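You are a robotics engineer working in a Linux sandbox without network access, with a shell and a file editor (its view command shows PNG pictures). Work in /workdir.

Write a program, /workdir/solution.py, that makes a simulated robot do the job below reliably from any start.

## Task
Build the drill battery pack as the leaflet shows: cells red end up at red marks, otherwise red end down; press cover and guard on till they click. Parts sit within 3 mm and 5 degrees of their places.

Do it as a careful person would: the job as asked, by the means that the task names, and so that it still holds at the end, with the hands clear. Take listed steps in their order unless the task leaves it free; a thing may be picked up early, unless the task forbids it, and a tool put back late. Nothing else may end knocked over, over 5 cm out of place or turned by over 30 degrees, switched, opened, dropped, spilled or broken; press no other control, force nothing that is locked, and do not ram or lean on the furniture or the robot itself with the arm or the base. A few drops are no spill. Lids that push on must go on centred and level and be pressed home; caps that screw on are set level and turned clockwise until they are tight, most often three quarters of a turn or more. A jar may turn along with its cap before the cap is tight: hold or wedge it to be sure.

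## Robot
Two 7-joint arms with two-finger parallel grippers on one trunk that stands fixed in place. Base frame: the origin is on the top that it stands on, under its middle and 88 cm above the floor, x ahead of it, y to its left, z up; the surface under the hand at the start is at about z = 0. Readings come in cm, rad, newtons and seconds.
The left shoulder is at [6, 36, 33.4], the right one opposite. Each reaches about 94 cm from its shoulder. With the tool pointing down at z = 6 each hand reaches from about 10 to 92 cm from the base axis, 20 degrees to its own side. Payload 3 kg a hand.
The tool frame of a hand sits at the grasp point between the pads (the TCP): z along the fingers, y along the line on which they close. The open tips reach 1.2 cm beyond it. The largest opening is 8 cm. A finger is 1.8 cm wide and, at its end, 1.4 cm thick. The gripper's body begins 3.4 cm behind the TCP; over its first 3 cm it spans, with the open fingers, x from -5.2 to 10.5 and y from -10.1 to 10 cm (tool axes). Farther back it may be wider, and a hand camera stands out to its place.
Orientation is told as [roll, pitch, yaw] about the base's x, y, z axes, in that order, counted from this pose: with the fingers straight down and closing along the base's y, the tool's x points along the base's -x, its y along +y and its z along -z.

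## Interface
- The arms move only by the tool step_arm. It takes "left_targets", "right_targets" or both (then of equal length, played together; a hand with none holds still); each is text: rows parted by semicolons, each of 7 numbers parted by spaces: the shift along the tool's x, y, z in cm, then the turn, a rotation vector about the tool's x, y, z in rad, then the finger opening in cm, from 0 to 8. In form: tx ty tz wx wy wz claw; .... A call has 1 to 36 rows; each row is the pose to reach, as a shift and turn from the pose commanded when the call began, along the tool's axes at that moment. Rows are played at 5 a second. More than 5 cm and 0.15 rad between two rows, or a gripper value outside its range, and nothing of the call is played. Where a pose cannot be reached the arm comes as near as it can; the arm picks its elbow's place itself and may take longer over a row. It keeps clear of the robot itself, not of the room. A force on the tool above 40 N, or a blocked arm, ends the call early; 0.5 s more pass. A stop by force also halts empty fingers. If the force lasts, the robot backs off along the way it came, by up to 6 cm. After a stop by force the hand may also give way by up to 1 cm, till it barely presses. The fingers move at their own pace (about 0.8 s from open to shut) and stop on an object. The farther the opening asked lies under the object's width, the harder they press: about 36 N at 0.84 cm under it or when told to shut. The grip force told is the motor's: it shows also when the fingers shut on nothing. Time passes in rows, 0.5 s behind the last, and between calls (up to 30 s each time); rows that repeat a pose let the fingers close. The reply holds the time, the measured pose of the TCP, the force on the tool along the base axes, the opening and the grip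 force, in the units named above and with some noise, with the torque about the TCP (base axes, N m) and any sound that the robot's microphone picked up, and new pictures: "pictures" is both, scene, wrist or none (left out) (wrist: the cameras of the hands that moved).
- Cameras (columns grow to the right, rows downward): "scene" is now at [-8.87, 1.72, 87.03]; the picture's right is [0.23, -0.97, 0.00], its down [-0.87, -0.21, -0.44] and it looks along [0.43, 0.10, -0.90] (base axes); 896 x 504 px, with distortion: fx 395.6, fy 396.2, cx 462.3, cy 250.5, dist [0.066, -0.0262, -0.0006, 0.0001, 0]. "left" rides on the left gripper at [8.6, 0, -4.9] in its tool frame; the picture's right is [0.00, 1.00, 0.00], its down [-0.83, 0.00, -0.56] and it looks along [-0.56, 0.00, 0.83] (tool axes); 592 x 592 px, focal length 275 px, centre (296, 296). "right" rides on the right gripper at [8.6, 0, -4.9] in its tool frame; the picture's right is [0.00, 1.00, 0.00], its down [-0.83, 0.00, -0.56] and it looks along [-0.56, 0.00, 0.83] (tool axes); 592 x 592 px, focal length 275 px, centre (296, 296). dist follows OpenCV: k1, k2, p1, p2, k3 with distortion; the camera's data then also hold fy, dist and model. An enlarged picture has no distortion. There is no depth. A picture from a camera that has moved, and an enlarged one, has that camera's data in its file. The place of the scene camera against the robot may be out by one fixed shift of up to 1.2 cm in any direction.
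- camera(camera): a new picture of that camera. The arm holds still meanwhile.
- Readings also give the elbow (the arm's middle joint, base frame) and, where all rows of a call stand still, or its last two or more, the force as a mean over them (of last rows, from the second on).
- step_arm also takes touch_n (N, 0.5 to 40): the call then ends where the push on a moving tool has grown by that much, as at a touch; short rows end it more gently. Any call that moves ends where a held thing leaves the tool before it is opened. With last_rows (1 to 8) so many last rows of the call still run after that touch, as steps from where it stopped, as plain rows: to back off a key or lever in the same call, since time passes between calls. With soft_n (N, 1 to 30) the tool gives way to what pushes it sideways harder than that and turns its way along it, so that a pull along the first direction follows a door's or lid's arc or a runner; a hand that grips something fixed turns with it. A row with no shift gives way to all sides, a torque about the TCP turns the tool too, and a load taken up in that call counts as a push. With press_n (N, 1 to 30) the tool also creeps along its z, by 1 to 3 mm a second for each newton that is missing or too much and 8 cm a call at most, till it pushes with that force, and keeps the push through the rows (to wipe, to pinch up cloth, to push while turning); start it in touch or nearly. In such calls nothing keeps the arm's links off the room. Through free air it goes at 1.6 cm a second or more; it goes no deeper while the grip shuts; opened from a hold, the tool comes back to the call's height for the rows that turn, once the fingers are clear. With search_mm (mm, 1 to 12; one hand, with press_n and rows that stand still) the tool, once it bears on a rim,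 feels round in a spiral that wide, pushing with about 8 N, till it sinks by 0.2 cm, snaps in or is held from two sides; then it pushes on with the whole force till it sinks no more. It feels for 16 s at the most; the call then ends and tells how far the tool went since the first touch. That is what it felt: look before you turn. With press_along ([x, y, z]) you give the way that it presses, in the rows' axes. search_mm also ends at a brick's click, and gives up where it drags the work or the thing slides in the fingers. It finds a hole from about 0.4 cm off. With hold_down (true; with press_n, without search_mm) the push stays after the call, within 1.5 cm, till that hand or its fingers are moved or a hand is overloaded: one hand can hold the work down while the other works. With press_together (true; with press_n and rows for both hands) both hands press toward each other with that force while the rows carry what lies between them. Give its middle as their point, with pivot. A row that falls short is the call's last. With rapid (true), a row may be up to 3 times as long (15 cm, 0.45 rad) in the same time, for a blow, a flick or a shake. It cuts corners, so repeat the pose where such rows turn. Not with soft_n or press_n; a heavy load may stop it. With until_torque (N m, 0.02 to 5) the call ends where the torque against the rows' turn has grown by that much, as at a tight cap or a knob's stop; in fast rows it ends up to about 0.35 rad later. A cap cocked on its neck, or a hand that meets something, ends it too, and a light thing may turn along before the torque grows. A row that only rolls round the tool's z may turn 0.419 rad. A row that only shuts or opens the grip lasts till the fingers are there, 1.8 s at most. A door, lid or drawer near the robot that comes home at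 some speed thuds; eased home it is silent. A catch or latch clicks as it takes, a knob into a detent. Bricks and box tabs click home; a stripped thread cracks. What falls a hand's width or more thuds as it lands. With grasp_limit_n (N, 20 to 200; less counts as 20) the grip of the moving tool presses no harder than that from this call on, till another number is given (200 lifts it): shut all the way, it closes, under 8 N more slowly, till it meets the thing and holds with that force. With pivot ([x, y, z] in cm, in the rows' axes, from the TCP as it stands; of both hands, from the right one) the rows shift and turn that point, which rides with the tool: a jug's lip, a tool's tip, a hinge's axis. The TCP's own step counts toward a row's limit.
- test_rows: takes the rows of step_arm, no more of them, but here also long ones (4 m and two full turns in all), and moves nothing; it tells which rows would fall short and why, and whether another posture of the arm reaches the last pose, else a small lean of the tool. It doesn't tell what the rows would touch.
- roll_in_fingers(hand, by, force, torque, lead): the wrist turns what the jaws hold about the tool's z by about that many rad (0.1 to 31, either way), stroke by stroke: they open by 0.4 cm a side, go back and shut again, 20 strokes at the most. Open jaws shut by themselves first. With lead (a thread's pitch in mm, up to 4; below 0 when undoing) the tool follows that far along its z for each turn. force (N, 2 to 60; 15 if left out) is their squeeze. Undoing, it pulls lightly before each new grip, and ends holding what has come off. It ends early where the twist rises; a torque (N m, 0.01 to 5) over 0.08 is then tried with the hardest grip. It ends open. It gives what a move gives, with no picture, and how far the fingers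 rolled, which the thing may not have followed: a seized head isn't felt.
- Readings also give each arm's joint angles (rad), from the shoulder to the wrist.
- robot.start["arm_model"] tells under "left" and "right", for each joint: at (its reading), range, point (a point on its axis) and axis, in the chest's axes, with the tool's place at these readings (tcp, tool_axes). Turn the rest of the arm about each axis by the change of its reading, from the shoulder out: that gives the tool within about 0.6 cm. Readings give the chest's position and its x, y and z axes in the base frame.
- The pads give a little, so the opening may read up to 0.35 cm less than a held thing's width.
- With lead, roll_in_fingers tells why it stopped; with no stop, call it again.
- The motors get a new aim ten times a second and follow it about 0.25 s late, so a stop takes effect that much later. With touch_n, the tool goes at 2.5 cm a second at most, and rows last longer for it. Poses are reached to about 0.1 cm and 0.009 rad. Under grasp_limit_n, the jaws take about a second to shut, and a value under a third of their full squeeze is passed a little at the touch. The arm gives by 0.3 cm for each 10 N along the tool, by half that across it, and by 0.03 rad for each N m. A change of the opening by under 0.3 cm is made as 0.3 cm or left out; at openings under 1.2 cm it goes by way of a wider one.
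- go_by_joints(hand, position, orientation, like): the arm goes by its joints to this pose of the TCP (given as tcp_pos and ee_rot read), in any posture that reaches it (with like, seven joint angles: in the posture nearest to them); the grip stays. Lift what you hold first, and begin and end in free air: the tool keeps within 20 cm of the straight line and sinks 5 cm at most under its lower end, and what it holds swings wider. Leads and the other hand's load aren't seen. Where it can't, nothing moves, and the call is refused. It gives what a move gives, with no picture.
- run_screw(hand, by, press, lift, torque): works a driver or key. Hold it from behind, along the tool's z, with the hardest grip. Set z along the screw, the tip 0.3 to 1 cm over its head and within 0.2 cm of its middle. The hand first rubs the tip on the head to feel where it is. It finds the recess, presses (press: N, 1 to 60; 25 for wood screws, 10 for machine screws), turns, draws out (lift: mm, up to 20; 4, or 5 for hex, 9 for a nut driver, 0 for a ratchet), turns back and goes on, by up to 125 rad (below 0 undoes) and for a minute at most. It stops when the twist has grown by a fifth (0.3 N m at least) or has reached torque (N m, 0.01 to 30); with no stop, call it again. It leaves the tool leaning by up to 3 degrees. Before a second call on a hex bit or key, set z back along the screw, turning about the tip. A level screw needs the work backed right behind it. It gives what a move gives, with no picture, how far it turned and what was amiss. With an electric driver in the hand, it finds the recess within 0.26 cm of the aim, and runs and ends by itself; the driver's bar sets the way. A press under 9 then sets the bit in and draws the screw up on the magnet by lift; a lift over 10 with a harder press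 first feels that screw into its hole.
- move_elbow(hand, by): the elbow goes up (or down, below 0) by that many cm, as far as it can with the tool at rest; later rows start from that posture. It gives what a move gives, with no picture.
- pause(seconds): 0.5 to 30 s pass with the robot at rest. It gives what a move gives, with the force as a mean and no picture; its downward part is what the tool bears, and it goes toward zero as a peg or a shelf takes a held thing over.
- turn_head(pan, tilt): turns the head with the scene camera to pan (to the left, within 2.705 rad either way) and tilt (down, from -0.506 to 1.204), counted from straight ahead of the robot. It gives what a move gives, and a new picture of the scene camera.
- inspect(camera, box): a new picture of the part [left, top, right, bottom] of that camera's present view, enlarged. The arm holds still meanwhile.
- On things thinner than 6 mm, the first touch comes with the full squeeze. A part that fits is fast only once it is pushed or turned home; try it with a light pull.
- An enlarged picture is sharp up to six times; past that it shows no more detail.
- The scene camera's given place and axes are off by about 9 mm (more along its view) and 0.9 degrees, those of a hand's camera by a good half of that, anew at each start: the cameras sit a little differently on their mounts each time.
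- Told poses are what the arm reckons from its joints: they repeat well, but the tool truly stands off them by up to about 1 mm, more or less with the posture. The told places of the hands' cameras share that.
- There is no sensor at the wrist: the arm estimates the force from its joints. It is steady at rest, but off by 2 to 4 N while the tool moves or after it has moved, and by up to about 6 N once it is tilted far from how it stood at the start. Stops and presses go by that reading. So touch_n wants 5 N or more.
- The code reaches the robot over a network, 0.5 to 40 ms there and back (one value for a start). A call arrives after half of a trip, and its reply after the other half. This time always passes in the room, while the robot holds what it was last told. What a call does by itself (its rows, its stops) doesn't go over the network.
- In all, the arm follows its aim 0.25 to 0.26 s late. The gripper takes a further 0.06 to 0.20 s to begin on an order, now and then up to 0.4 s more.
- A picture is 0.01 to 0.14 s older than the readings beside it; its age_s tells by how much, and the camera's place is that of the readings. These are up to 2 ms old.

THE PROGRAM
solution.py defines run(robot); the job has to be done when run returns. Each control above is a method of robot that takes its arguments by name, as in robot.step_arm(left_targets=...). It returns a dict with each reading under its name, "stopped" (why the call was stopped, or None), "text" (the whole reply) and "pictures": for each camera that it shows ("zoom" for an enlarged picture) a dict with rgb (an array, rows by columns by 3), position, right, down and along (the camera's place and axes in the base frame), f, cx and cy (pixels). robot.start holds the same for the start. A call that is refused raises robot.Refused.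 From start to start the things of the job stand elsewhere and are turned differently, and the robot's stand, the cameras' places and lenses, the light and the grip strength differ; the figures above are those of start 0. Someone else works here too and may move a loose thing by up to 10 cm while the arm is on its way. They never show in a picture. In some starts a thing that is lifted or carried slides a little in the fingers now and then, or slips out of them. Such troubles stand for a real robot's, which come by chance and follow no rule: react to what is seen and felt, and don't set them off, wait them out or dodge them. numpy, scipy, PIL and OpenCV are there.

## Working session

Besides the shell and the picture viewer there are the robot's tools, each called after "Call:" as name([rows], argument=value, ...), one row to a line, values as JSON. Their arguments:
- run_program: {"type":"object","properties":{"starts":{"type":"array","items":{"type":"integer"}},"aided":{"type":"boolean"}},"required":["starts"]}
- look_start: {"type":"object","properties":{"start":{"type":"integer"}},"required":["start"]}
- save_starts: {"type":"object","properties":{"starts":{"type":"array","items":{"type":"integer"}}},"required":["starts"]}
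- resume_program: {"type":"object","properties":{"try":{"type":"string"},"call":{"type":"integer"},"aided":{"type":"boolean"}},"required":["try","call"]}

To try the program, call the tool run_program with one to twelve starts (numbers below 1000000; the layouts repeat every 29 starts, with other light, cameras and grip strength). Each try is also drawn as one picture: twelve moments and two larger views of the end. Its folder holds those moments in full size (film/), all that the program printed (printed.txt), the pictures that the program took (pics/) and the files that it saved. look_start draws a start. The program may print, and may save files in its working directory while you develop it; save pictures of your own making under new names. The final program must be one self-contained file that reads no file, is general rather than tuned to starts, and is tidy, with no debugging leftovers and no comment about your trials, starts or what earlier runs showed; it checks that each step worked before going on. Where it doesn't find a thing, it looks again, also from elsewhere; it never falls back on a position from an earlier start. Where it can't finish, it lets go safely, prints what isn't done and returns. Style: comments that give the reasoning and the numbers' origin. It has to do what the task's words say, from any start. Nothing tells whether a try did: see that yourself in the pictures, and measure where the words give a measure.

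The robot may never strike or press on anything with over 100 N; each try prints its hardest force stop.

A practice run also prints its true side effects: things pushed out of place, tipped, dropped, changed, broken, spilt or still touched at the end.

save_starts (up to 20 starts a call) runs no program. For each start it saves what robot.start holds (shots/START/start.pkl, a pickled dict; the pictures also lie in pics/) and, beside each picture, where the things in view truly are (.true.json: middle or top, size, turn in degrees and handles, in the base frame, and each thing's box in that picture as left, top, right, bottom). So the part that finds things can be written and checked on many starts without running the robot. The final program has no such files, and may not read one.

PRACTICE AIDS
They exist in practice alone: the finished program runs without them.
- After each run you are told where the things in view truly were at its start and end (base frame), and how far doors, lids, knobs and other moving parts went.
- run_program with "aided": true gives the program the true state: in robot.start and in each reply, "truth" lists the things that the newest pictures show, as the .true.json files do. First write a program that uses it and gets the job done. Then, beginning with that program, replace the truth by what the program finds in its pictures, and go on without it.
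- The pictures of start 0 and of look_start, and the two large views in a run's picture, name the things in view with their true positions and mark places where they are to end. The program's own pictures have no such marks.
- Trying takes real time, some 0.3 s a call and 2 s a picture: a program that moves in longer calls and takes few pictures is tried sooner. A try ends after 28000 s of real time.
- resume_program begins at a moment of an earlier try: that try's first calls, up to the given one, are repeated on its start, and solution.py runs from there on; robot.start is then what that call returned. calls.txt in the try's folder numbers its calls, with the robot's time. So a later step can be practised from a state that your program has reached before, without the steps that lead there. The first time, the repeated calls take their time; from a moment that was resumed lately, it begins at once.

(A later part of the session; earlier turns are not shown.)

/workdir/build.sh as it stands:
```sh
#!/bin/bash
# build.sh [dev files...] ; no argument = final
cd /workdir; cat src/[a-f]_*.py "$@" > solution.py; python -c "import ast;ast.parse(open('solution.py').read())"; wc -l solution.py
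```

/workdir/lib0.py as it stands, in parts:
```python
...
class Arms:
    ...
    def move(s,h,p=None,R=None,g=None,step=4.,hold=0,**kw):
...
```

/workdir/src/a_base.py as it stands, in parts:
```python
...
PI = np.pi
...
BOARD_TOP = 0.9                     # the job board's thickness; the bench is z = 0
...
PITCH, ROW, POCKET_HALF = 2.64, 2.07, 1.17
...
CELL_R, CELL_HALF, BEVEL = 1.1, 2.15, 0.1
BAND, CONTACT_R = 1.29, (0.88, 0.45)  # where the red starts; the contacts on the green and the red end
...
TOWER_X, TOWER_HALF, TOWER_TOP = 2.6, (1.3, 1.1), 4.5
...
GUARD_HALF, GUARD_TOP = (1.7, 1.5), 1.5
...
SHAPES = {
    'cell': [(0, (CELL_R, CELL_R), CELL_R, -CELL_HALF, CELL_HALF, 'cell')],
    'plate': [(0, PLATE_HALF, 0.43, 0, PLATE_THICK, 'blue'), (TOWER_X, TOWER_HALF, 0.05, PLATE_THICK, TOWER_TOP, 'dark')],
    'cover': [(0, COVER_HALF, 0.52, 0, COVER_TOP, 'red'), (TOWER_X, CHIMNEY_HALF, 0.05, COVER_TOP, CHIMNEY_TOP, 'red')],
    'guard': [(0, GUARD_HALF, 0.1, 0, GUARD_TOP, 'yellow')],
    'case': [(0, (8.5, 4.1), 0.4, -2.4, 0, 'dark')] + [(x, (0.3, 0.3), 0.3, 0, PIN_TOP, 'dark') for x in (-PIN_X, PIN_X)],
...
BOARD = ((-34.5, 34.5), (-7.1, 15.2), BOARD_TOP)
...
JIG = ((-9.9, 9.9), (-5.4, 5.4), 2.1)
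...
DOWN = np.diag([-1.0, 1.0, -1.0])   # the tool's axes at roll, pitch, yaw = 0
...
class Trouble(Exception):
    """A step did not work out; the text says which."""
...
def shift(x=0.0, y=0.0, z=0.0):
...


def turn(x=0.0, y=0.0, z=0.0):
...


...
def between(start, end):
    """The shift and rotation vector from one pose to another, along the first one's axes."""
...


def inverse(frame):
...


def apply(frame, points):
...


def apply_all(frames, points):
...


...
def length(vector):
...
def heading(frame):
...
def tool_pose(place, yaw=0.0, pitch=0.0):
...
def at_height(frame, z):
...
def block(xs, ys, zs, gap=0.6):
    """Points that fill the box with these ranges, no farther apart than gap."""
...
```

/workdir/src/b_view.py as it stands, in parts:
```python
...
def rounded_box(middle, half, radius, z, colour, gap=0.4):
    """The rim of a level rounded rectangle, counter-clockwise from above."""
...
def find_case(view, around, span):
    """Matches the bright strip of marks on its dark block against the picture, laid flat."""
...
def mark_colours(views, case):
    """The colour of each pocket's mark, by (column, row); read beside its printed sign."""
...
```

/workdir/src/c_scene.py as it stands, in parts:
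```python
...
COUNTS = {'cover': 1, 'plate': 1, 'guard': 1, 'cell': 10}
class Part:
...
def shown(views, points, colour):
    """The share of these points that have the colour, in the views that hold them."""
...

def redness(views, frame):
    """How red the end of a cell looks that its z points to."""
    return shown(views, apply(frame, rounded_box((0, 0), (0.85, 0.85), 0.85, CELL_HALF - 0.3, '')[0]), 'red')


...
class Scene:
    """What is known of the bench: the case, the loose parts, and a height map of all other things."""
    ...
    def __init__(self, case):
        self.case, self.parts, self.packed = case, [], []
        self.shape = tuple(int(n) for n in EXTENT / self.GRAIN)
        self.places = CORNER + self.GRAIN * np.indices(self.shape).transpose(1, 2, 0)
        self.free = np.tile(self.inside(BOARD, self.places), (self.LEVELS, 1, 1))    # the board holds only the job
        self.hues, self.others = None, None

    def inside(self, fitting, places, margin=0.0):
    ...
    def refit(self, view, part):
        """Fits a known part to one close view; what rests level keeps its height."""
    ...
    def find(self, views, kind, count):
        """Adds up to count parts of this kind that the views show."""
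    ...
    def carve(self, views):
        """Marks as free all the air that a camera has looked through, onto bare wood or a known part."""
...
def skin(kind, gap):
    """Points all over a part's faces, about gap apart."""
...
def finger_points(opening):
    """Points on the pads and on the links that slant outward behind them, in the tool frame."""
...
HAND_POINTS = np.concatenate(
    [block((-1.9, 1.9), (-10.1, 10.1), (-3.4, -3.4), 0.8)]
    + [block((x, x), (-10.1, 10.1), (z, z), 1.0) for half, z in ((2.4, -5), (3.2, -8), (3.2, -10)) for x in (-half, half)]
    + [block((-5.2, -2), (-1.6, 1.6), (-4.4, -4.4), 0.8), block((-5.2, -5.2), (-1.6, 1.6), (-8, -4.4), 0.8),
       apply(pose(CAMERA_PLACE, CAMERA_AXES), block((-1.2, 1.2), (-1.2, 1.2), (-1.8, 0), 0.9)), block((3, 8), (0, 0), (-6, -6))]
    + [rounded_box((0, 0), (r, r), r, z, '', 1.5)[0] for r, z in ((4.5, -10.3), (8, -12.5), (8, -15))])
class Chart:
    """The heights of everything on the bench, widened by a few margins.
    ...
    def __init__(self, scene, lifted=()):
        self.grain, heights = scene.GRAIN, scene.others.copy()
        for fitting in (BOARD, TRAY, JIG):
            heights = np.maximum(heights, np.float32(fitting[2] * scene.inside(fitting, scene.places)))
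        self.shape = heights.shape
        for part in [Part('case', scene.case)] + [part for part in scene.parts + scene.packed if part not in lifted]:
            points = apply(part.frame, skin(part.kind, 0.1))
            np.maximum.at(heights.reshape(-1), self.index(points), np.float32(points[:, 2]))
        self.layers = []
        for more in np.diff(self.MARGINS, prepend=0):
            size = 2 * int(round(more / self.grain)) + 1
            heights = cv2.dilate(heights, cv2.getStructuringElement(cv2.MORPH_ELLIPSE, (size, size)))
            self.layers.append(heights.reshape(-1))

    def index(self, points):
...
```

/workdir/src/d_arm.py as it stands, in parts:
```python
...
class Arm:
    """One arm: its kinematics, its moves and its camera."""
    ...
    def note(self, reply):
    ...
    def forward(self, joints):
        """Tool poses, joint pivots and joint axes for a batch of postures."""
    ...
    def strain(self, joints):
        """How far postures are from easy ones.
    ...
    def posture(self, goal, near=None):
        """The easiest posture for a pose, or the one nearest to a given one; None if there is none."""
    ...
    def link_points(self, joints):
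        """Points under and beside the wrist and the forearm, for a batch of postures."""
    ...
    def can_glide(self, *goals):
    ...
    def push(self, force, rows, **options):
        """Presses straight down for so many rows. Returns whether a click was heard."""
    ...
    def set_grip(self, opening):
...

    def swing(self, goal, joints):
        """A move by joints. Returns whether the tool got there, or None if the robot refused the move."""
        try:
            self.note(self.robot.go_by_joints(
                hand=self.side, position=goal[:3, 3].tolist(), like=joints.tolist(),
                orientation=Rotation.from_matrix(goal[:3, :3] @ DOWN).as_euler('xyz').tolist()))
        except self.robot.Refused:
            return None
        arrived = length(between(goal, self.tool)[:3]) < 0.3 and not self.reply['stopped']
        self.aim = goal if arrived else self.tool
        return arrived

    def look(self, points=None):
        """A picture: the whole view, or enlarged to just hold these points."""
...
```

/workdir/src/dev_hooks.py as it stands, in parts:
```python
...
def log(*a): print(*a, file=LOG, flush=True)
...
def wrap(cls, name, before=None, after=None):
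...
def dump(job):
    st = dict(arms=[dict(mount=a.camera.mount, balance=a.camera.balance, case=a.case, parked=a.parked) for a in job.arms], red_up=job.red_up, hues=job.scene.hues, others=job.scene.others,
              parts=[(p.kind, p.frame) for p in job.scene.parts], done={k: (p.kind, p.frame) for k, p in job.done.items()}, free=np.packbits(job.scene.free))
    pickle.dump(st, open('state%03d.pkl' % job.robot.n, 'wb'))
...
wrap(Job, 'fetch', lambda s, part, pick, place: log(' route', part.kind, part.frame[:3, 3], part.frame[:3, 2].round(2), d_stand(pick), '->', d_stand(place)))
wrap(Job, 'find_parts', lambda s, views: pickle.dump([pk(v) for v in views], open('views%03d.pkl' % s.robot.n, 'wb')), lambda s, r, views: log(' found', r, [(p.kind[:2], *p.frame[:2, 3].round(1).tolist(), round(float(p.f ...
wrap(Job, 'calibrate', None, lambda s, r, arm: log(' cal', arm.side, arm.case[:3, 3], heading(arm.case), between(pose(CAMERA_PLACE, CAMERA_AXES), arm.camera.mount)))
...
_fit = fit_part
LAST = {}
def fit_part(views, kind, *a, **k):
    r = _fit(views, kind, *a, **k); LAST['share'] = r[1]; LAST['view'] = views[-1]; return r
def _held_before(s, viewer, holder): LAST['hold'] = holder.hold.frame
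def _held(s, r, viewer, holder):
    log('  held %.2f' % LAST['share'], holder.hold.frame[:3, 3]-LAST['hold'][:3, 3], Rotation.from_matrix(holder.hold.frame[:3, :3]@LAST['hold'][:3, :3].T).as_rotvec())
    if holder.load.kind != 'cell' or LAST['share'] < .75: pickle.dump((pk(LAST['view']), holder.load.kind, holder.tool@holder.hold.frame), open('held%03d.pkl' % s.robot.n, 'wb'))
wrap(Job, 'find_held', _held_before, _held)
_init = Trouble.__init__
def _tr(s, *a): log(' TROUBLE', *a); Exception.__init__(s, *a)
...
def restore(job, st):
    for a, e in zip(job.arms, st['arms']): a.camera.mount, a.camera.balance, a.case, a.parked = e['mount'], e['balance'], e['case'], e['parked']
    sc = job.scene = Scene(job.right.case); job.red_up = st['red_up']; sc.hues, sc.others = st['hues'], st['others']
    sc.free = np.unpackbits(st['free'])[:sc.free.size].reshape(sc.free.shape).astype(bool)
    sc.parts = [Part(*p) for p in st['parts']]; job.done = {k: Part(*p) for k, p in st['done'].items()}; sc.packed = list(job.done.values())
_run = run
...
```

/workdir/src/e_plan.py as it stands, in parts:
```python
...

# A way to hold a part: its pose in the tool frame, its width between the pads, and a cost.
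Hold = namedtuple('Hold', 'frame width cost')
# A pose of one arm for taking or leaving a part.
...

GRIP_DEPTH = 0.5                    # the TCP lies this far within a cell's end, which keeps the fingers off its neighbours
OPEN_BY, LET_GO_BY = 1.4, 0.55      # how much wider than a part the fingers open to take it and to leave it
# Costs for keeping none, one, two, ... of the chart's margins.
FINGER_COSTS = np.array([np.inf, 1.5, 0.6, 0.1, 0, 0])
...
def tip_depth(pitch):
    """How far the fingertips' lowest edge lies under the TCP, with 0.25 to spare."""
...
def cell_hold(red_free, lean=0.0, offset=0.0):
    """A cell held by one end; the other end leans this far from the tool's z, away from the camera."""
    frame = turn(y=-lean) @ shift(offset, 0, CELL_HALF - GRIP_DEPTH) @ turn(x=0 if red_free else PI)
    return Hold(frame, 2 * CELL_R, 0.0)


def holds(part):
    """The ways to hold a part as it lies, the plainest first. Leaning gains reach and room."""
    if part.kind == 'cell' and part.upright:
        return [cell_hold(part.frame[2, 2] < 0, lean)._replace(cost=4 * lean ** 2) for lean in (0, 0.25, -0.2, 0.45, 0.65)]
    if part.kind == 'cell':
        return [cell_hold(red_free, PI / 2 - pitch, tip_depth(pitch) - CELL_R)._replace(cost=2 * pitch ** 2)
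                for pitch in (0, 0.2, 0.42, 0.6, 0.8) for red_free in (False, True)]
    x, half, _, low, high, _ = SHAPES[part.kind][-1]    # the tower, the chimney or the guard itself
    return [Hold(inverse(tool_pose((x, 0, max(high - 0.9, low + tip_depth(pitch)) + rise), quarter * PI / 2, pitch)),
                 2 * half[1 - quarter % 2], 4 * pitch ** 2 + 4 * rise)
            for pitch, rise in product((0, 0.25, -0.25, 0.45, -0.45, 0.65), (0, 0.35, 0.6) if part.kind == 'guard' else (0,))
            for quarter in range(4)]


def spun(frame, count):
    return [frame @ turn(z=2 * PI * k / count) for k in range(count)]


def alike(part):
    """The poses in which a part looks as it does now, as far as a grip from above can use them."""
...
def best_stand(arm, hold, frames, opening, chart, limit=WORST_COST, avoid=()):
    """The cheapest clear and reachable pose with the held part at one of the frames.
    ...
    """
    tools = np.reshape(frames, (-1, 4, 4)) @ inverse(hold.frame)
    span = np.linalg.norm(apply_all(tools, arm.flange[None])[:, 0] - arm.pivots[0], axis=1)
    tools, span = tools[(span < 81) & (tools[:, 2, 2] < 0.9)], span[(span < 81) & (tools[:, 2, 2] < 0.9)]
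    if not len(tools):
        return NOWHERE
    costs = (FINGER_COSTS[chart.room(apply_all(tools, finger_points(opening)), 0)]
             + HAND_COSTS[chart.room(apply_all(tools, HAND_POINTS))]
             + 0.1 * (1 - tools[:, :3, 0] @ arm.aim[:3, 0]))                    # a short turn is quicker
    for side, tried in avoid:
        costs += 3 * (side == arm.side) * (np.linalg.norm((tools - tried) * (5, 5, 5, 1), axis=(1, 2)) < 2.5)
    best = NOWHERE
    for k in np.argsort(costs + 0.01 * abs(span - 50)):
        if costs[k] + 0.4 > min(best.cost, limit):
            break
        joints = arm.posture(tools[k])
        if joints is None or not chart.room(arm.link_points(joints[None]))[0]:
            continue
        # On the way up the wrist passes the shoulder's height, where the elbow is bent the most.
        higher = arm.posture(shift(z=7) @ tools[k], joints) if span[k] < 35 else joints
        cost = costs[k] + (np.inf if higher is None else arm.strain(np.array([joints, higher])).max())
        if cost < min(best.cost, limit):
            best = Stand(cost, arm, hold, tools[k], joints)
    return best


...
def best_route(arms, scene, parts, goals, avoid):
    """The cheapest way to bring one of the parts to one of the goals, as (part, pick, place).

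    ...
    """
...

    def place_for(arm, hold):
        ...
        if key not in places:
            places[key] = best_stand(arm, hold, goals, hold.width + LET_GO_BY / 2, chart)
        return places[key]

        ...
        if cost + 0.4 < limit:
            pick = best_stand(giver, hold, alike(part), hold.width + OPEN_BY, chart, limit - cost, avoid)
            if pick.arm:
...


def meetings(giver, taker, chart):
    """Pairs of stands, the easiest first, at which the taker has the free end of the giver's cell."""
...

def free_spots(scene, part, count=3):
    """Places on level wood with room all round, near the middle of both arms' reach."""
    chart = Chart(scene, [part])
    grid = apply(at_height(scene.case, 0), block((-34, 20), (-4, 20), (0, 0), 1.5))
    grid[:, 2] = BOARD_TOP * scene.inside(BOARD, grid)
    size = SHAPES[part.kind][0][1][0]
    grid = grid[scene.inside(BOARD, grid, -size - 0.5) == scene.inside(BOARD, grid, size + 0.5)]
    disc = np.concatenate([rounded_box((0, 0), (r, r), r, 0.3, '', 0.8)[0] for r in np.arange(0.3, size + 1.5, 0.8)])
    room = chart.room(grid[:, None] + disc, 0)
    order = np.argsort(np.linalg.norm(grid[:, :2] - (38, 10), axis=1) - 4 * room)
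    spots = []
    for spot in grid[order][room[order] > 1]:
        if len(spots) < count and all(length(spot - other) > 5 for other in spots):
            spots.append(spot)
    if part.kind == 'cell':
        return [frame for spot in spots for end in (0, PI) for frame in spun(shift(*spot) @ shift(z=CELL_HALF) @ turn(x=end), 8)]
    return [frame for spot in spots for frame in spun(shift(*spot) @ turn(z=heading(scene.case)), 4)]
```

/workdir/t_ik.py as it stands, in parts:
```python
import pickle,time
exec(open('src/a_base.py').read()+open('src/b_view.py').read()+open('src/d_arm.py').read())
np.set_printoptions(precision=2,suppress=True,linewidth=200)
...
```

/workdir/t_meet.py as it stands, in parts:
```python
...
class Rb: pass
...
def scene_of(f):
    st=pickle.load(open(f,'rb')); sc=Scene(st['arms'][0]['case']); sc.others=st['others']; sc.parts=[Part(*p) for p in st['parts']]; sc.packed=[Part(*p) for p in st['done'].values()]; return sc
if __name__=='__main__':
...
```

View /workdir/tmp/a.png

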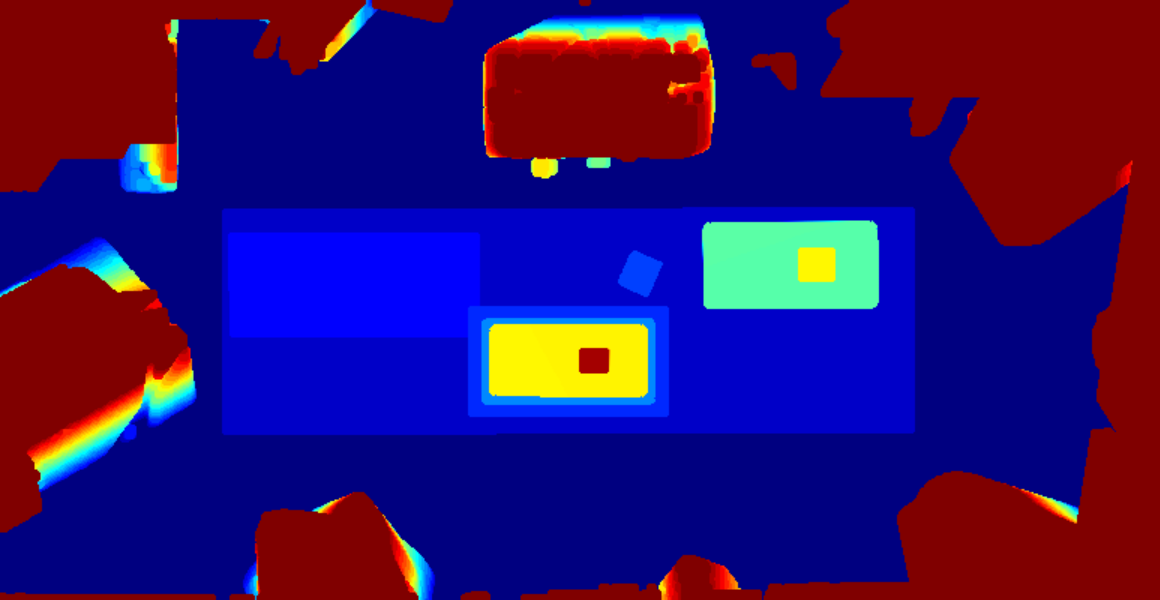

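```bash
cd /workdir
python - <<'E'
import re
s=open('src/e_plan.py').read()
s=s.replace('''Hold = namedtuple('Hold', 'frame width cost')''','''Hold = namedtuple('Hold', 'frame width gap cost')''')
s=s.replace('''# A way to hold a part: its pose in the tool frame, its width between the pads, and a cost.''','''# A way to hold a part: its pose in the tool frame, its width between the pads, how much wider the
# fingers open to take it, and a cost.''')
s=s.replace('''GRIP_DEPTH = 0.5                    # the TCP lies this far within a cell's end, which keeps the fingers off its neighbours
OPEN_BY, LET_GO_BY = 1.4, 0.55      # how much wider than a part the fingers open to take it and to leave it
''','''CELL_GRIP = 2.2                     # room for the fingertips along a cell: half its length, and less than stands out of a pocket
WIDE, NARROW = 1.4, 0.6             # gaps; with the narrow one a finger fits between the two rows of cells
''')
s=s.replace('''    frame = turn(y=-lean) @ shift(offset, 0, CELL_HALF - GRIP_DEPTH) @ turn(x=0 if red_free else PI)
    return Hold(frame, 2 * CELL_R, 0.0)''','''    frame = turn(y=-lean) @ shift(offset, 0, CELL_HALF - CELL_GRIP + tip_depth(lean)) @ turn(x=0 if red_free else PI)
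    return Hold(frame, 2 * CELL_R, WIDE, 0.0)''')
old=s[s.index("def holds(part):"):s.index("def spun(")]
new='''def holds(part):
    """The ways to hold a part as it lies. Leaning gains reach and room; a deep grip outlasts a slide."""
    if part.kind == 'cell' and part.upright:
        ways = [cell_hold(part.frame[2, 2] < 0, lean)._replace(cost=4 * lean ** 2) for lean in (0, 0.25, -0.2, 0.45, 0.65)]
    elif part.kind == 'cell':
        ways = [cell_hold(red_free, PI / 2 - pitch, tip_depth(pitch) - CELL_R)._replace(cost=2 * pitch ** 2)
                for pitch in (0, 0.2, 0.42, 0.6, 0.8) for red_free in (False, True)]
    else:
        x, half, _, low, high, _ = SHAPES[part.kind][-1]    # the tower, the chimney or the guard itself
        rises = (0, 0.35, 0.6) if part.kind == 'guard' else (0,)
        ways = [Hold(inverse(tool_pose((x, 0, max(high - 2, low + tip_depth(pitch)) + rise), quarter * PI / 2, pitch)),
                     2 * half[1 - quarter % 2], WIDE, 4 * pitch ** 2 + 4 * rise)
                for pitch, rise, quarter in product((0, 0.25, -0.25, 0.45, -0.45, 0.65), rises, range(4))]
    return ways + [way._replace(gap=NARROW, cost=way.cost + 3) for way in ways]


'''
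s=s.replace(old,new)
s=s.replace('''             + 0.1 * (1 - tools[:, :3, 0] @ arm.aim[:3, 0]))                    # a short turn is quicker''','''             + 4 * np.maximum(tools[:, 2, 2], 0)                                # pointing up, the wrist hangs low
             + 0.1 * (1 - tools[:, :3, 0] @ arm.aim[:3, 0]))                    # a short turn is quicker''')
s=s.replace("costs += 3 * (side","costs += 6 * (side")
old=s[s.index("        # On the way up the wrist passes"):s.index("        if cost < min(best.cost, limit):")]
new='''        # Close to the shoulder, the way straight up can be harder on the arm than the pose itself.
        line = [joints]
        for rise in (7, 16, 25) if span[k] < 35 else ():
            line.append(None if line[-1] is None else arm.posture(shift(z=rise) @ tools[k], line[-1]))
        cost = costs[k] + (np.inf if line[-1] is None else arm.strain(np.array(line)).max())
'''
s=s.replace(old,new)
s=s.replace("hold.width + LET_GO_BY / 2, chart)\n        return places[key]","hold.width + NARROW / 2, chart)\n        return places[key]")
s=s.replace("alike(part), hold.width + OPEN_BY, chart","alike(part), hold.width + hold.gap, chart")
old=s[s.index("def free_spots("):]
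new='''def free_spots(scene, part, count=3):
    """Poses for a part on level wood with room all round, near the middle of both arms' reach."""
    chart = Chart(scene, [part])
    grid = apply(at_height(scene.case, 0), block((-34, 34), (-6, 20), (0, 0), 1.5))
    axes = turn(z=heading(scene.case))
    half = np.add(SHAPES[part.kind][0][1], 0.5 if part.kind in ('plate', 'cover') else 1.3)
    plan = grid[:, None] + apply(axes, block((-half[0], half[0]), (-half[1], half[1]), (0.3, 0.3), 0.8))
    on_board = scene.inside(BOARD, plan)
    grid[:, 2] = BOARD_TOP * on_board.any(1)
    plan[..., 2] += grid[:, 2:]
    room = chart.room(plan, 0) * (on_board.all(1) == on_board.any(1))
    order = np.argsort(np.linalg.norm(grid[:, :2] - (38, 10), axis=1) - 4 * room)
    spots = []
    for spot in grid[order][room[order] > 1]:
        if len(spots) < count and all(length(spot - other) > 5 for other in spots):
            spots.append(spot)
    if part.kind == 'cell':
        return [frame for spot in spots for end in (0, PI) for frame in spun(shift(*spot) @ shift(z=CELL_HALF) @ turn(x=end), 8)]
    return [frame for spot in spots for frame in spun(shift(*spot) @ axes, 4 if part.kind == 'guard' else 2)]
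'''
s=s.replace(old,new)
open('src/e_plan.py','w').write(s)

s=open('src/c_scene.py').read()
s=s.replace("self.case, self.parts, self.packed = case, [], []","self.case, self.parts = case, []\n        self.packed = {}                                # the parts that are in the pack, by step")
s=s.replace("for part in [Part('case', scene.case)] + [part for part in scene.parts + scene.packed if part not in lifted]:","for part in [Part('case', scene.case), *scene.packed.values(), *(part for part in scene.parts if part not in lifted)]:")
s=s.replace('''def redness(views, frame):
    """How red the end of a cell looks that its z points to."""
    return shown(views, apply(frame, rounded_box((0, 0), (0.85, 0.85), 0.85, CELL_HALF - 0.3, '')[0]), 'red')
''','''def ring(radius, z):
    return rounded_box((0, 0), (radius, radius), radius, z, '')[0]


def redness(views, frame):
    """How red the end of a cell looks that its z points to."""
    return shown(views, apply(frame, ring(0.85, CELL_HALF - 0.3)), 'red')
''')
open('src/c_scene.py','w').write(s)

s=open('src/d_arm.py').read()
old=s[s.index("    def swing(self"):s.index("        arrived = length(between(goal")]
new='''    def swing(self, goal, joints):
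        """A move by joints. Returns whether the tool got there, or None if the robot refused the move."""
        axes = goal[:3, :3] @ DOWN
        yaw = heading(axes)
        level = turn(z=-yaw)[:3, :3] @ axes
        angles = np.arctan2(-level[1, 2], level[1, 1]), np.arctan2(-level[2, 0], level[0, 0]), yaw
        try:
            self.note(self.robot.go_by_joints(hand=self.side, position=goal[:3, 3].tolist(), like=joints.tolist(),
                                              orientation=[float(angle) for angle in angles]))
        except self.robot.Refused:
            return None
'''
s=s.replace(old,new)
open('src/d_arm.py','w').write(s)
E
cat > src/f_job.py <<'E'


# ---------------------------------------------------------------- the job

# Heights of the parts' frames in the finished pack, over the case's top face.
SEATS = {'cell': 0.15, 'plate': 2.3, 'cover': -1.1, 'guard': 6.1}
# How far over its seat a part is measured in the hand: clear of the pack even if it has slid and tipped.
HOVERS = {'cell': 6, 'plate': 5, 'cover': 11, 'guard': 3}
# A part that stops higher than this over its seat has caught on a rim.
CAUGHT = {'cell': 0.5, 'plate': 0.35, 'cover': 0.9, 'guard': 0.9}
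TOUCH = 8                           # N; the force reading wanders by up to 4 N while the tool moves
FAR_SIDE = 54                       # behind this x stand tall machines with levers, so swings stay short of it

# Where the hands look from: x and y from the case's middle, z, yaw, pitch. Close-ups of the case
# from three sides calibrate the camera; wide views from both long sides of the board show the parts.
FIRST_LOOKS = {'left': [(38, 19, 28, 0, 0.4), (38, 5, 34, 0, 0.4), (38, 32, 38, 0, 0.4)],
               'right': [(36, 2, 30, 0, 0.3), (36, -15, 34, 0, 0.3), (36, 20, 34, 0, 0.3)]}
CLOSE_UPS = {'left': [(9, -5, 17, 0, 0.5), (6, -6, 20, -PI / 2, 0), (7, -3, 20, -PI, 0)],
             'right': [(6, -7, 14, 0, 0.6), (3.6, 0.4, 16, PI / 2, 0), (-0.8, 0, 16, PI, 0)]}
WIDE_VIEWS = {'left': [(13, 24, 34, -PI, 0.1), (10, 34, 38, -0.7 * PI, 0.2), (8, 28, 36, 0, 0.4), (1, 27, 46, 0, 0.45)],
              'right': [(13, 13, 30, PI, 0.1), (11.5, -5, 30, PI, 0), (10, -24, 30, PI, 0), (0, -22, 38, 0, 0.45),
                        (-2, 8, 38, 0, 0.45)]}
TOP_VIEW = (6, 0, 20, 0, 0.6)       # at this pitch the camera looks straight down


class Lost(Trouble):
    """A part is not where it was thought to be."""


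class Job:
    def __init__(self, robot):
        self.robot = robot
        self.arms = self.right, self.left = Arm(robot, 'right'), Arm(robot, 'left')
        self.scene, self.red_up = None, {}              # red_up tells each pocket's mark, by (column, row)
        self.avoid = []                                 # grips that went wrong

    def other(self, arm):
        return self.left if arm is self.right else self.right

    # -- getting about

    def glide(self, arm, *goals, **options):
        arrived = arm.glide(*goals, **options)
        self.check_load(arm)
        return arrived

    def check_load(self, arm):
        if arm.load and arm.opening < arm.hold.width - 0.7:
            part, arm.load = arm.load, None
            raise Lost(f'the {part.kind} slipped out of the {arm.side} hand')

    def outfit(self, arm):
        """Points on a hand and on its load, which may have slid, in the tool frame."""
        if not arm.load:
            return np.r_[HAND_POINTS, finger_points(arm.grip)]
        load = apply(arm.hold.frame, skin(arm.load.kind, 0.8))
        return np.r_[HAND_POINTS, finger_points(arm.hold.width), load + (0, 0, 1.5)]

    def swing_over(self, arm, goal, joints=None):
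        """Lifts the hand and swings it above the goal at the lowest clear height; returns whether there is one."""
        other, points = self.other(arm), self.outfit(arm)
        chart = Chart(self.scene, [arm.load, other.load]) if self.scene else None
        beside = cKDTree(apply(other.tool, self.outfit(other)))
        refused = set()
        for needed, height in product((4, 2), (16, 22, 30, 40)):
            start, end = (at_height(each, max(each[2, 3], height)) for each in (arm.aim, goal))
            first, last = arm.posture(start, arm.joints), arm.posture(end, joints)
            if first is None or last is None or height in refused:
                continue
            path = np.linspace(first, last, 3 + int(14 * abs(last - first).max()))
            tools = arm.forward(path)[0]
            swept = apply_all(tools, points)
            under_way = np.linalg.norm(tools[:, None, :2, 3] - tools[[0, -1], :2, 3], axis=2).min(1) > 12
            if (swept[under_way, :, 0] > FAR_SIDE).any():
                continue
            if chart and min(chart.room(swept).min(), chart.room(arm.link_points(path)).min() + 3) < needed:
                continue
            if beside.query(swept.reshape(-1, 3), distance_upper_bound=2)[0].min() < 2:
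                continue
            arm.parked = False
            if start[2, 3] > arm.aim[2, 3] + 0.3 and not self.glide(arm, start, pace=4):
                raise Trouble(f'the {arm.side} hand was stopped on its way up')
            arrived = arm.swing(end, last)
            self.check_load(arm)
            if arrived:
                return True
            if arrived is not None:
                raise Lost(f'the {arm.side} hand was stopped on its way')
            refused.add(height)
        return False

    def travel(self, arm, goal, joints=None):
        """Brings the hand above the goal. Where one swing would go too wide, it comes in close to the robot between two."""
        hub = tool_pose((34, 0.45 * arm.pivots[0, 1], 38))
        if not (self.swing_over(arm, goal, joints) or self.swing_over(arm, hub) and self.swing_over(arm, goal, joints)):
            raise Trouble(f'the {arm.side} hand has no clear way')

    def park(self, arm):
        """Takes an arm high up and out to its own side."""
        if not arm.parked:
            self.travel(arm, tool_pose((28, 1.55 * arm.pivots[0, 1], 48)))
            arm.parked = True

    # -- looking

    def visit(self, arm, spot, origin=(0, 0)):
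        """Goes to a looking place; returns whether it could."""
        x, y, z, yaw, pitch = spot
        self.park(self.other(arm))
        try:
            self.travel(arm, tool_pose((origin[0] + x, origin[1] + y, z), yaw, pitch))
        except Trouble:
            return False
        return True

    def calibrate(self, arm):
        """Finds the case, and from it the camera's mount and white balance. Returns the first wide view."""
        views, sightings = [], []
        case = None
        for spot in FIRST_LOOKS[arm.side]:
            if case is None and self.visit(arm, spot):
                views = [arm.look()]
                case = find_case(views[0], (spot[0] - 6, spot[1]), 30)
        if case is None:
            raise Trouble('the case is nowhere to be seen')
        for spot in [None] + CLOSE_UPS[arm.side]:
            if spot:
                if not self.visit(arm, spot, case[:2, 3]):
                    continue
                views.append(arm.look(apply(case, block((-9, 9), (-5, 5), (0, 0), 20))))
            rough = find_case(views[-1], case[:2, 3], 10)
            if rough is not None:
                seen, _ = fit_part(views[-1:], 'case', rough, [1, 1, 1, 0.1, 0.1, 0.1], (0.5, 0.25, 0.12, 0.08))
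                sightings.append((views[-1], inverse(views[-1].frame) @ seen))
                case, miss = calibrate(arm.camera, sightings)
        if len(sightings) < 3 or miss > 0.2:
            raise Trouble(f'the {arm.side} camera could not be calibrated')
        arm.case = case
        colours = mark_colours(views[1:], case)
        self.red_up = {pocket: green < 0.6 * red for pocket, (red, green, _) in colours.items()}
        white = np.median([colour for pocket, colour in colours.items() if not self.red_up[pocket]], axis=0)
        arm.camera.balance = np.float32(white.mean() / white)
        return views[0]

    def look_around(self, arm, lift=0):
        return [arm.look() for x, y, z, yaw, pitch in WIDE_VIEWS[arm.side]
                if self.visit(arm, (x, y, z + lift, yaw, pitch), arm.case[:2, 3])]

    def survey(self):
        """The first look at everything. The start pictures count too."""
        views = [arm.view(self.robot.start['pictures'][arm.side]) for arm in self.arms
                 if length(arm.tool[:3, 3] - self.robot.start[arm.side + '_tcp_pos']) < 0.01]
        for arm in self.arms:                           # straight back, away from the machines
            if arm.aim[0, 3] > 40:
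                arm.glide(shift(x=38 - arm.aim[0, 3]) @ arm.aim, pace=4)
        for arm in (self.left, self.right):
            views += [self.calibrate(arm)] + self.look_around(arm)
        self.scene = Scene(self.right.case)
        self.find_parts(views, [])

    def find_parts(self, views, known):
        """Finds the loose parts anew, other than the known ones; returns whether none is missing."""
        scene = self.scene
        scene.parts = list(known)
        for kind, count in COUNTS.items():
            scene.find(views, kind, count - sum(part.kind == kind for part in [*scene.packed.values(), *known]))
        scene.carve(views)
        return len(scene.parts) + len(scene.packed) == sum(COUNTS.values())

    def check_cells(self):
        """Sees from above which pockets are filled rightly, and returns the cells that are upside down."""
        arm, wrong = self.right, []
        if not self.visit(arm, TOP_VIEW, arm.case[:2, 3]):
            raise Trouble('the case cannot be looked into')
        views = [arm.look(apply(arm.case, block((-9, 9), (-5, 5), (0, 3), 20)))]
        for pocket, red_up in self.red_up.items():
            seat = self.seats(pocket)[0]
            upright = shift(*seat[:3, 3])
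            # Each end shows its colour in a ring between its contact and its rim.
            green, red = (shown(views, apply(upright, ring((radius + CELL_R) / 2, CELL_HALF)), colour) > 0.55
                          for radius, colour in zip(CONTACT_R, ('green', 'red')))
            self.scene.packed.pop(pocket, None)
            if red if red_up else green:
                self.scene.packed[pocket] = Part('cell', seat)
            elif red or green:
                wrong.append(Part('cell', seat @ turn(x=PI)))
        return wrong

    def look_again(self, lift):
        """A new survey, by the second arm too if the first one's views do not show all parts."""
        wrong = [] if 'plate' in self.scene.packed else self.check_cells()
        views = []
        for arm in self.arms:
            views += self.look_around(arm, lift)
            if self.find_parts(views, wrong):
                break

    def find_held(self, viewer, holder):
        """Measures where the holder's part sits in its fingers, for it may have slid and tipped."""
        kind, tool, held = holder.load.kind, holder.tool, holder.hold.frame
        points = apply(tool @ held, skin(kind, 0.8))
        view = viewer.look(np.r_[points + 1, points - (1, 1, 2)])
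        reaches = (0.6, 0.3, 0.15, 0.08)
        # Pads that hold it well leave it free only to move along their faces.
        best = fit_part([view], kind, tool @ held, [0.5, 0.08, 0.5, 0.01, 0.2, 0.01], reaches, tool[:3, :3])
        for sag, across, pivot, along in product((0, 0.15, -0.15), (0, 0.7, -0.7), (0, 0.25, -0.25), (0, 0.7, 1.4)):
            if best[1] < 0.75:
                guess = tool @ turn(x=sag, y=pivot) @ shift(across, 0, along) @ held
                fit = fit_part([view], kind, guess, [0.5, 0.3, 0.5, 0.1, 0.2, 0.03], reaches, tool[:3, :3])
                best = max(best, fit, key=lambda each: each[1])
        if best[1] < 0.5:
            raise Trouble(f'the {kind} cannot be made out in the {holder.side} hand')
        holder.hold = holder.hold._replace(frame=inverse(tool) @ best[0])

    # -- taking and leaving

    def pick(self, part, stand):
        """Looks at a part from just above, in case it has been moved, and takes it."""
        arm, hold = stand.arm, stand.hold
        self.park(self.other(arm))
        self.travel(arm, shift(z=6) @ stand.tool, stand.joints)
        arm.grip = hold.width + hold.gap
        if not arm.glide(shift(z=6) @ stand.tool, hold=1):
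            raise Trouble(f'the {arm.side} hand did not get above the {part.kind}')
        view = arm.look()
        frame, share = self.scene.refit(view, part)
        if share < 0.4 or length(frame[:3, 3] - part.frame[:3, 3]) > 0.9:
            raise Lost(f'the {part.kind} is not where it was')
        taken = frame @ inverse(part.frame) @ stand.tool @ hold.frame
        part.frame = frame
        self.scene.carve([view])
        stand = best_stand(arm, hold, [taken], arm.grip, Chart(self.scene))
        if not stand.arm or not arm.can_glide(shift(z=5) @ stand.tool, stand.tool):
            raise Trouble(f'there is no room to take the {part.kind} this way')
        if not arm.glide(shift(z=5) @ stand.tool, stand.tool, pace=1, hold=1, touch_n=TOUCH):
            raise Lost(f'the {arm.side} hand touched something on its way to the {part.kind}')
        self.grasp(arm, part, hold)

    def grasp(self, arm, part, hold):
        arm.set_grip(0)
        if part.kind == 'guard' and abs(arm.opening - hold.width) > 0.22:
            # Its sides differ by only 0.4, so the fingers tell better than a picture which they have.
            hold = hold._replace(frame=hold.frame @ turn(z=PI / 2), width=2 * sum(GUARD_HALF) - hold.width)
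        if not -0.4 < arm.opening - hold.width < 0.2:
            arm.set_grip(hold.width + hold.gap)
            raise Lost(f'the {arm.side} hand did not get hold of the {part.kind}')
        arm.load, arm.hold = part, hold

    def let_go(self, arm, retreat, gap):
        part, arm.load = arm.load, None
        part.frame = arm.tool @ arm.hold.frame
        arm.set_grip(arm.hold.width + gap)
        if not arm.glide(retreat, pace=2):
            raise Lost(f'the {arm.side} hand did not get clear of the {part.kind}')

    def hand_over(self, giver):
        """Passes a cell to the other hand, which takes it by its free end."""
        taker, part = self.other(giver), giver.load
        for give, take in meetings(giver, taker, Chart(self.scene, [part]))[:4]:
            try:
                self.park(taker)
                self.travel(giver, give.tool, give.joints)
                self.travel(taker, take.tool @ shift(z=-7), take.joints)
                break
            except Lost:
                raise
            except Trouble:
                continue
        else:
            raise Trouble('the hands cannot meet')
        taker.grip = take.hold.width + take.hold.gap
        if not (self.glide(giver, give.tool) and taker.glide(take.tool @ shift(z=-5), hold=1)):
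            raise Trouble('the hands did not meet')
        planned = give.tool @ giver.hold.frame
        self.find_held(taker, giver)
        tool = giver.tool @ giver.hold.frame @ inverse(planned) @ take.tool
        try:
            if not taker.glide(tool @ shift(z=-3), tool, pace=0.6, hold=1, touch_n=TOUCH):
                raise Trouble('the taking hand touched something')
            self.grasp(taker, part, take.hold)
        except Trouble:
            taker.glide(tool @ shift(z=-7))
            raise
        self.let_go(giver, giver.aim @ shift(z=-7), WIDE)
        self.park(giver)

    def bring_above(self, arm, goals, hover):
        """Carries the load over the best of the goals and returns the tool's pose for setting it there."""
        kind, chart = arm.load.kind, Chart(self.scene, [arm.load])
        trim = arm.case @ inverse(self.scene.case)      # each arm has its own small errors of place

        def plan(frames):
            # The last 0.3 cm are left to touch, so fingertips that come a little low are no obstacle.
            stand = best_stand(arm, arm.hold, shift(z=0.3) @ frames, arm.hold.width + NARROW / 2, chart)
            if not stand.arm:
                raise Trouble(f'the {arm.side} hand has no room to set the {kind} down')
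            return stand._replace(tool=shift(z=-0.3) @ stand.tool)

        self.park(self.other(arm))
        stand = plan(np.array(goals))
        self.travel(arm, shift(z=hover) @ stand.tool, stand.joints)
        for _ in range(3):                              # a part that hangs loosely tips again when it is righted
            above = shift(z=hover) @ trim @ stand.tool
            if not self.glide(arm, at_height(above, max(arm.aim[2, 3], above[2, 3])), above):
                raise Trouble(f'the {arm.side} hand did not get the {kind} above its place')
            self.find_held(arm, arm)
            last, stand = stand, plan((stand.tool @ stand.hold.frame)[None])
            if length(between(last.tool, stand.tool) * (1, 1, 1, 8, 8, 8)) < 0.6:
                return trim @ stand.tool
        raise Trouble(f'the {kind} does not stay put in the {arm.side} hand')

    def lower(self, arm, tool):
        """Lowers the load to a pose of the tool, or until it touches; returns how far above it stopped."""
        self.glide(arm, at_height(tool, arm.aim[2, 3] - 0.5), shift(z=-0.15) @ tool, pace=0.45, touch_n=TOUCH)
        return arm.tool[2, 3] - tool[2, 3]

    def set_aside(self, arm, goals):
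        """Stands the load on bare wood."""
        if self.lower(arm, self.bring_above(arm, goals, 5)) > 0.5:
            raise Trouble(f'the {arm.load.kind} met something before it stood')
        self.let_go(arm, shift(z=5) @ arm.aim, WIDE)

    def seats(self, step):
        """The poses of a part that finish a step."""
        case = self.scene.case
        if step in self.red_up:
            column, row = step
            return spun(case @ shift(column * PITCH, row * ROW, SEATS['cell']) @ turn(x=0 if self.red_up[step] else PI), 4)
        if step == 'guard':
            return spun(case @ shift(TOWER_X, 0, SEATS[step]), 2)
        return [case @ shift(z=SEATS[step])]

    def fit_in(self, arm, step):
        """Lowers the load into its seat by touch, feeling for the way in where it catches."""
        part = arm.load
        for _ in range(3):
            tool = self.bring_above(arm, self.seats(step), HOVERS[part.kind])
            if self.lower(arm, tool) > CAUGHT[part.kind]:
                arm.push(10, 3, search_mm=3)
                self.check_load(arm)
            if arm.tool[2, 3] - tool[2, 3] < CAUGHT[part.kind]:
                break
        else:
            raise Trouble(f'the {part.kind} does not go in')
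        if step in ('cover', 'guard'):
            self.press_home(arm, tool)
        self.let_go(arm, at_height(arm.aim, max(16, arm.aim[2, 3] + 6)), NARROW)
        self.scene.parts.remove(part)
        self.scene.packed[step] = Part(part.kind, self.seats(step)[0])

    def press_home(self, arm, tool):
        for force in (6, 12, 20, 30):
            if arm.push(force, 8):
                break
        arm.push(3, 8)

    # -- the steps

    def fetch(self, part, pick, place):
        self.avoid.append((pick.arm.side, pick.tool))
        self.pick(part, pick)
        if place.arm is not pick.arm:
            self.hand_over(pick.arm)
        self.avoid.pop()

    def do(self, step):
        """Puts one part into the pack; a part that cannot get there as it lies is first set down better."""
        kind = 'cell' if step in self.red_up else step
        for _ in range(3):
            parts = [part for part in self.scene.parts if part.kind == kind]
            if not parts:
                raise Lost(f'there is no {kind} to be seen')
            parts = [part for part in parts if self.scene.inside(JIG, part.frame[:3, 3], -1)] or parts  # those are in the way
            # The guard is too small to show its lean in the fingers, so it is only taken from level.
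            leaning = kind == 'guard' and parts[0].frame[2, 2] < 0.997
            route = None if leaning else best_route(self.arms, self.scene, parts, self.seats(step), self.avoid)
            if route:
                self.fetch(*route)
                return self.fit_in(route[2].arm, step)
            spots = free_spots(self.scene, parts[0])
            route = best_route(self.arms, self.scene, parts, spots, self.avoid)
            if not route:
                raise Lost(f'no hand can take the {kind}')
            self.fetch(*route)
            self.set_aside(route[2].arm, spots)
        raise Trouble(f'the {kind} cannot be brought to the pack')

    def steps_left(self):
        """The leaflet's steps that are not done: back row, front row, plate, cover, guard."""
        back = int(np.sign(self.scene.case[0, 1]))      # the row that is farther from the robot
        steps = [(column, row) for row in (back, -back) for column in range(-2, 3)] + ['plate', 'cover', 'guard']
        return [step for step in steps if step not in self.scene.packed]

    def build(self):
        """Works through the steps. After a trouble, what is held is put down and what is lost is looked for."""
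        failures, lost = 0, False
        while self.steps_left() and failures < 6:
            try:
                for arm in self.arms:
                    if arm.load:
                        self.set_aside(arm, free_spots(self.scene, arm.load))
                if lost:
                    self.look_again(2 * (failures - 1))
                    lost = False
                if self.steps_left()[0] == 'plate' and (self.check_cells() or self.steps_left()[0] != 'plate'):
                    raise Lost('a cell is not in its pocket as marked')
                self.do(self.steps_left()[0])
                failures = 0
            except Trouble as trouble:
                failures, lost = failures + 1, lost or isinstance(trouble, Lost)
                print(f'Trouble: {trouble}.')

    def run(self):
        self.survey()
        self.build()
        for arm in self.arms:
            self.park(arm)
        print(f'Not done: {self.steps_left()}' if self.steps_left() else 'The pack is built.')


def run(robot):
    Job(robot).run()
E
python - <<'E'
s=open('/workdir/src/dev_hooks.py').read()
s=s.replace("for k, p in job.done.items()}","for k, p in job.scene.packed.items()}")
s=s.replace("job.done = {k: Part(*p) for k, p in st['done'].items()}; sc.packed = list(job.done.values())","sc.packed = {k: Part(*p) for k, p in st['done'].items()}")
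s=s.replace("lambda s, views: pickle.dump","lambda s, views, known: pickle.dump").replace("lambda s, r, views: log(' found'","lambda s, r, views, known: log(' found'")
s=s.replace("""    r = _fit(views, kind, *a, **k); LAST['share'] = r[1];""","""    r = _fit(views, kind, *a, **k); LAST['share'] = max(LAST.get('share', 0), r[1]); LAST['n'] = LAST.get('n', 0)+1;""")
s=s.replace("def _held_before(s, viewer, holder): LAST['hold'] = holder.hold.frame","def _held_before(s, viewer, holder): LAST.update(hold=holder.hold.frame, share=0, n=0)")
s=s.replace("log('  held %.2f' % LAST['share'],","log('  held %.2f (%d)' % (LAST['share'], LAST['n']),")
s=s.replace("_init = Trouble.__init__","""wrap(Job, 'lower', None, lambda s, r, arm, tool: log('  lowered %.2f' % r, between(tool, arm.tool)))
wrap(Arm, 'push', None, lambda s, r, *a: log('  pushed', r, 'part z %.2f' % ((s.tool@s.hold.frame)[2, 3]-s.case[2, 3]), s.reply[s.side+'_torque']))
_shown = shown
def _cc(s):
    def shown2(*a):
        r = _shown(*a); LAST['cc'].append(round(float(r), 2)); return r
    LAST['cc'] = []; globals()['shown'] = shown2
def _cc2(s, r): globals()['shown'] = _shown; log('  cells', LAST['cc'], len(r))
wrap(Job, 'check_cells', _cc, _cc2)
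_init = Trouble.__init__""")
open('/workdir/src/dev_hooks.py','w').write(s)
s=open('/workdir/t_meet.py').read()
s=s.replace("sc.packed=[Part(*p) for p in st['done'].values()]","sc.packed={k:Part(*p) for k,p in st['done'].items()}")
open('/workdir/t_meet.py','w').write(s)
E
cat > t_plan.py <<'E'
# offline planning of the whole job from a state pkl
from t_meet import *
exec(open('/workdir/src/f_job.py').read())
def desc(s):
    z=s.tool[:3,2]; return '%s c%.1f tilt%.2f yaw%.0f%s'%(s.arm.side[0].upper(),s.cost,np.arccos(-z[2]),np.degrees(np.arctan2(-s.tool[1,0],-s.tool[0,0])),'' if s.hold.gap==WIDE else ' narrow')
def plan_all(k,sc,thr=1.5):
    r=Rb(); r.start=pickle.load(open(f'shots/{k%29}/start.pkl','rb')); job=Job(r); job.scene=sc; arms=job.arms
    job.red_up={(c,r):(c%2==0)==(r<0) for r in (1,-1) for c in range(-2,3)}; t0=time.time(); txt=[]
    for step in job.steps_left():
        kind='cell' if step in job.red_up else step; goals=job.seats(step)
        for attempt in range(3):
            parts=[p for p in sc.parts if p.kind==kind]; t1=time.time()
            if not parts: txt.append('   NO '+kind); break
            r=best_route(arms,sc,parts,goals,[]) if kind!='guard' or parts[0].frame[2,2]>.997 else None; tag=''
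            if r is None:
                r=best_route(arms,sc,parts,free_spots(sc,parts[0]),[]); tag='SPOT '
            if r is None: txt.append('   %s NO ROUTE %s'%(kind,[p.frame[:3,3].round(1) for p in parts])); break
            part,pick,place=r; extra=''
            if pick.arm is not place.arm:
                pick.arm.hold=pick.hold; t2=time.time(); m=meetings(pick.arm,place.arm,Chart(sc)); extra=' meet %d %.1f %.1fs'%(len(m),m[0][0].cost+m[0][1].cost if m else -1,time.time()-t2)
            if tag or extra or pick.cost+place.cost+pick.hold.cost>thr: txt.append('   %s%s (%.0f,%.0f%s) %s -> %s%s [%.1fs]'%(tag,kind,*part.frame[:2,3],'' if part.upright else ' lying',desc(pick),desc(place),extra,time.time()-t1))
            part.frame=place.tool@place.hold.frame; place.arm.aim=place.tool
            if not tag: sc.parts.remove(part); sc.packed[step]=part; break
    print(k,'%.1fs'%(time.time()-t0)); print('\n'.join(txt))
if __name__=='__main__':
    for f in sys.argv[1:]:
        sc=scene_of(f); k=int(f.split('start')[1].split('/')[0])
        print([len(free_spots(sc,p)) for p in sc.parts[:4]])
        plan_all(k,sc,0 if len(sys.argv)<3 else 1.5)
E
python t_plan.py runs/016_start17/state039.pkl; ./build.sh src/dev_hooks.py
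```

```text
[2, 4, 12, 48]
17 5.0s
   cell (32,24) R c0.1 tilt0.00 yaw29 -> R c0.4 tilt0.00 yaw0 [0.1s]
   cell (36,17) R c0.1 tilt0.00 yaw31 -> R c0.2 tilt0.00 yaw90 [0.1s]
   cell (38,29) R c0.1 tilt0.00 yaw76 -> R c0.1 tilt0.00 yaw90 [0.1s]
   cell (29,30) R c0.1 tilt0.00 yaw105 -> R c0.1 tilt0.00 yaw90 [0.1s]
   cell (38,34) R c0.3 tilt0.00 yaw119 -> R c0.9 tilt0.00 yaw90 [0.1s]
   cell (28,34) R c0.1 tilt0.00 yaw109 -> R c0.5 tilt0.00 yaw-180 [0.3s]
   cell (32,40) R c0.3 tilt0.20 yaw119 -> R c1.0 tilt0.20 yaw-90 [0.5s]
   cell (44,39) L c0.4 tilt0.00 yaw-0 -> L c2.2 tilt0.00 yaw90 [0.2s]
   cell (42,43) L c0.3 tilt0.00 yaw105 -> R c0.7 tilt0.00 yaw-90 meet 8 1.5 0.5s [0.6s]
   cell (28,46) L c3.9 tilt0.65 yaw-46 -> L c2.7 tilt0.65 yaw-90 [0.4s]
   plate (23,-8) L c1.9 tilt0.25 yaw167 -> L c0.2 tilt0.25 yaw-90 [0.6s]
   cover (37,-9) R c0.2 tilt0.01 yaw0 -> R c0.7 tilt0.00 yaw0 [0.2s]
   guard (37,6) R c3.8 tilt0.25 yaw156 -> R c0.7 tilt0.25 yaw90 [1.9s]
1567 solution.py
```

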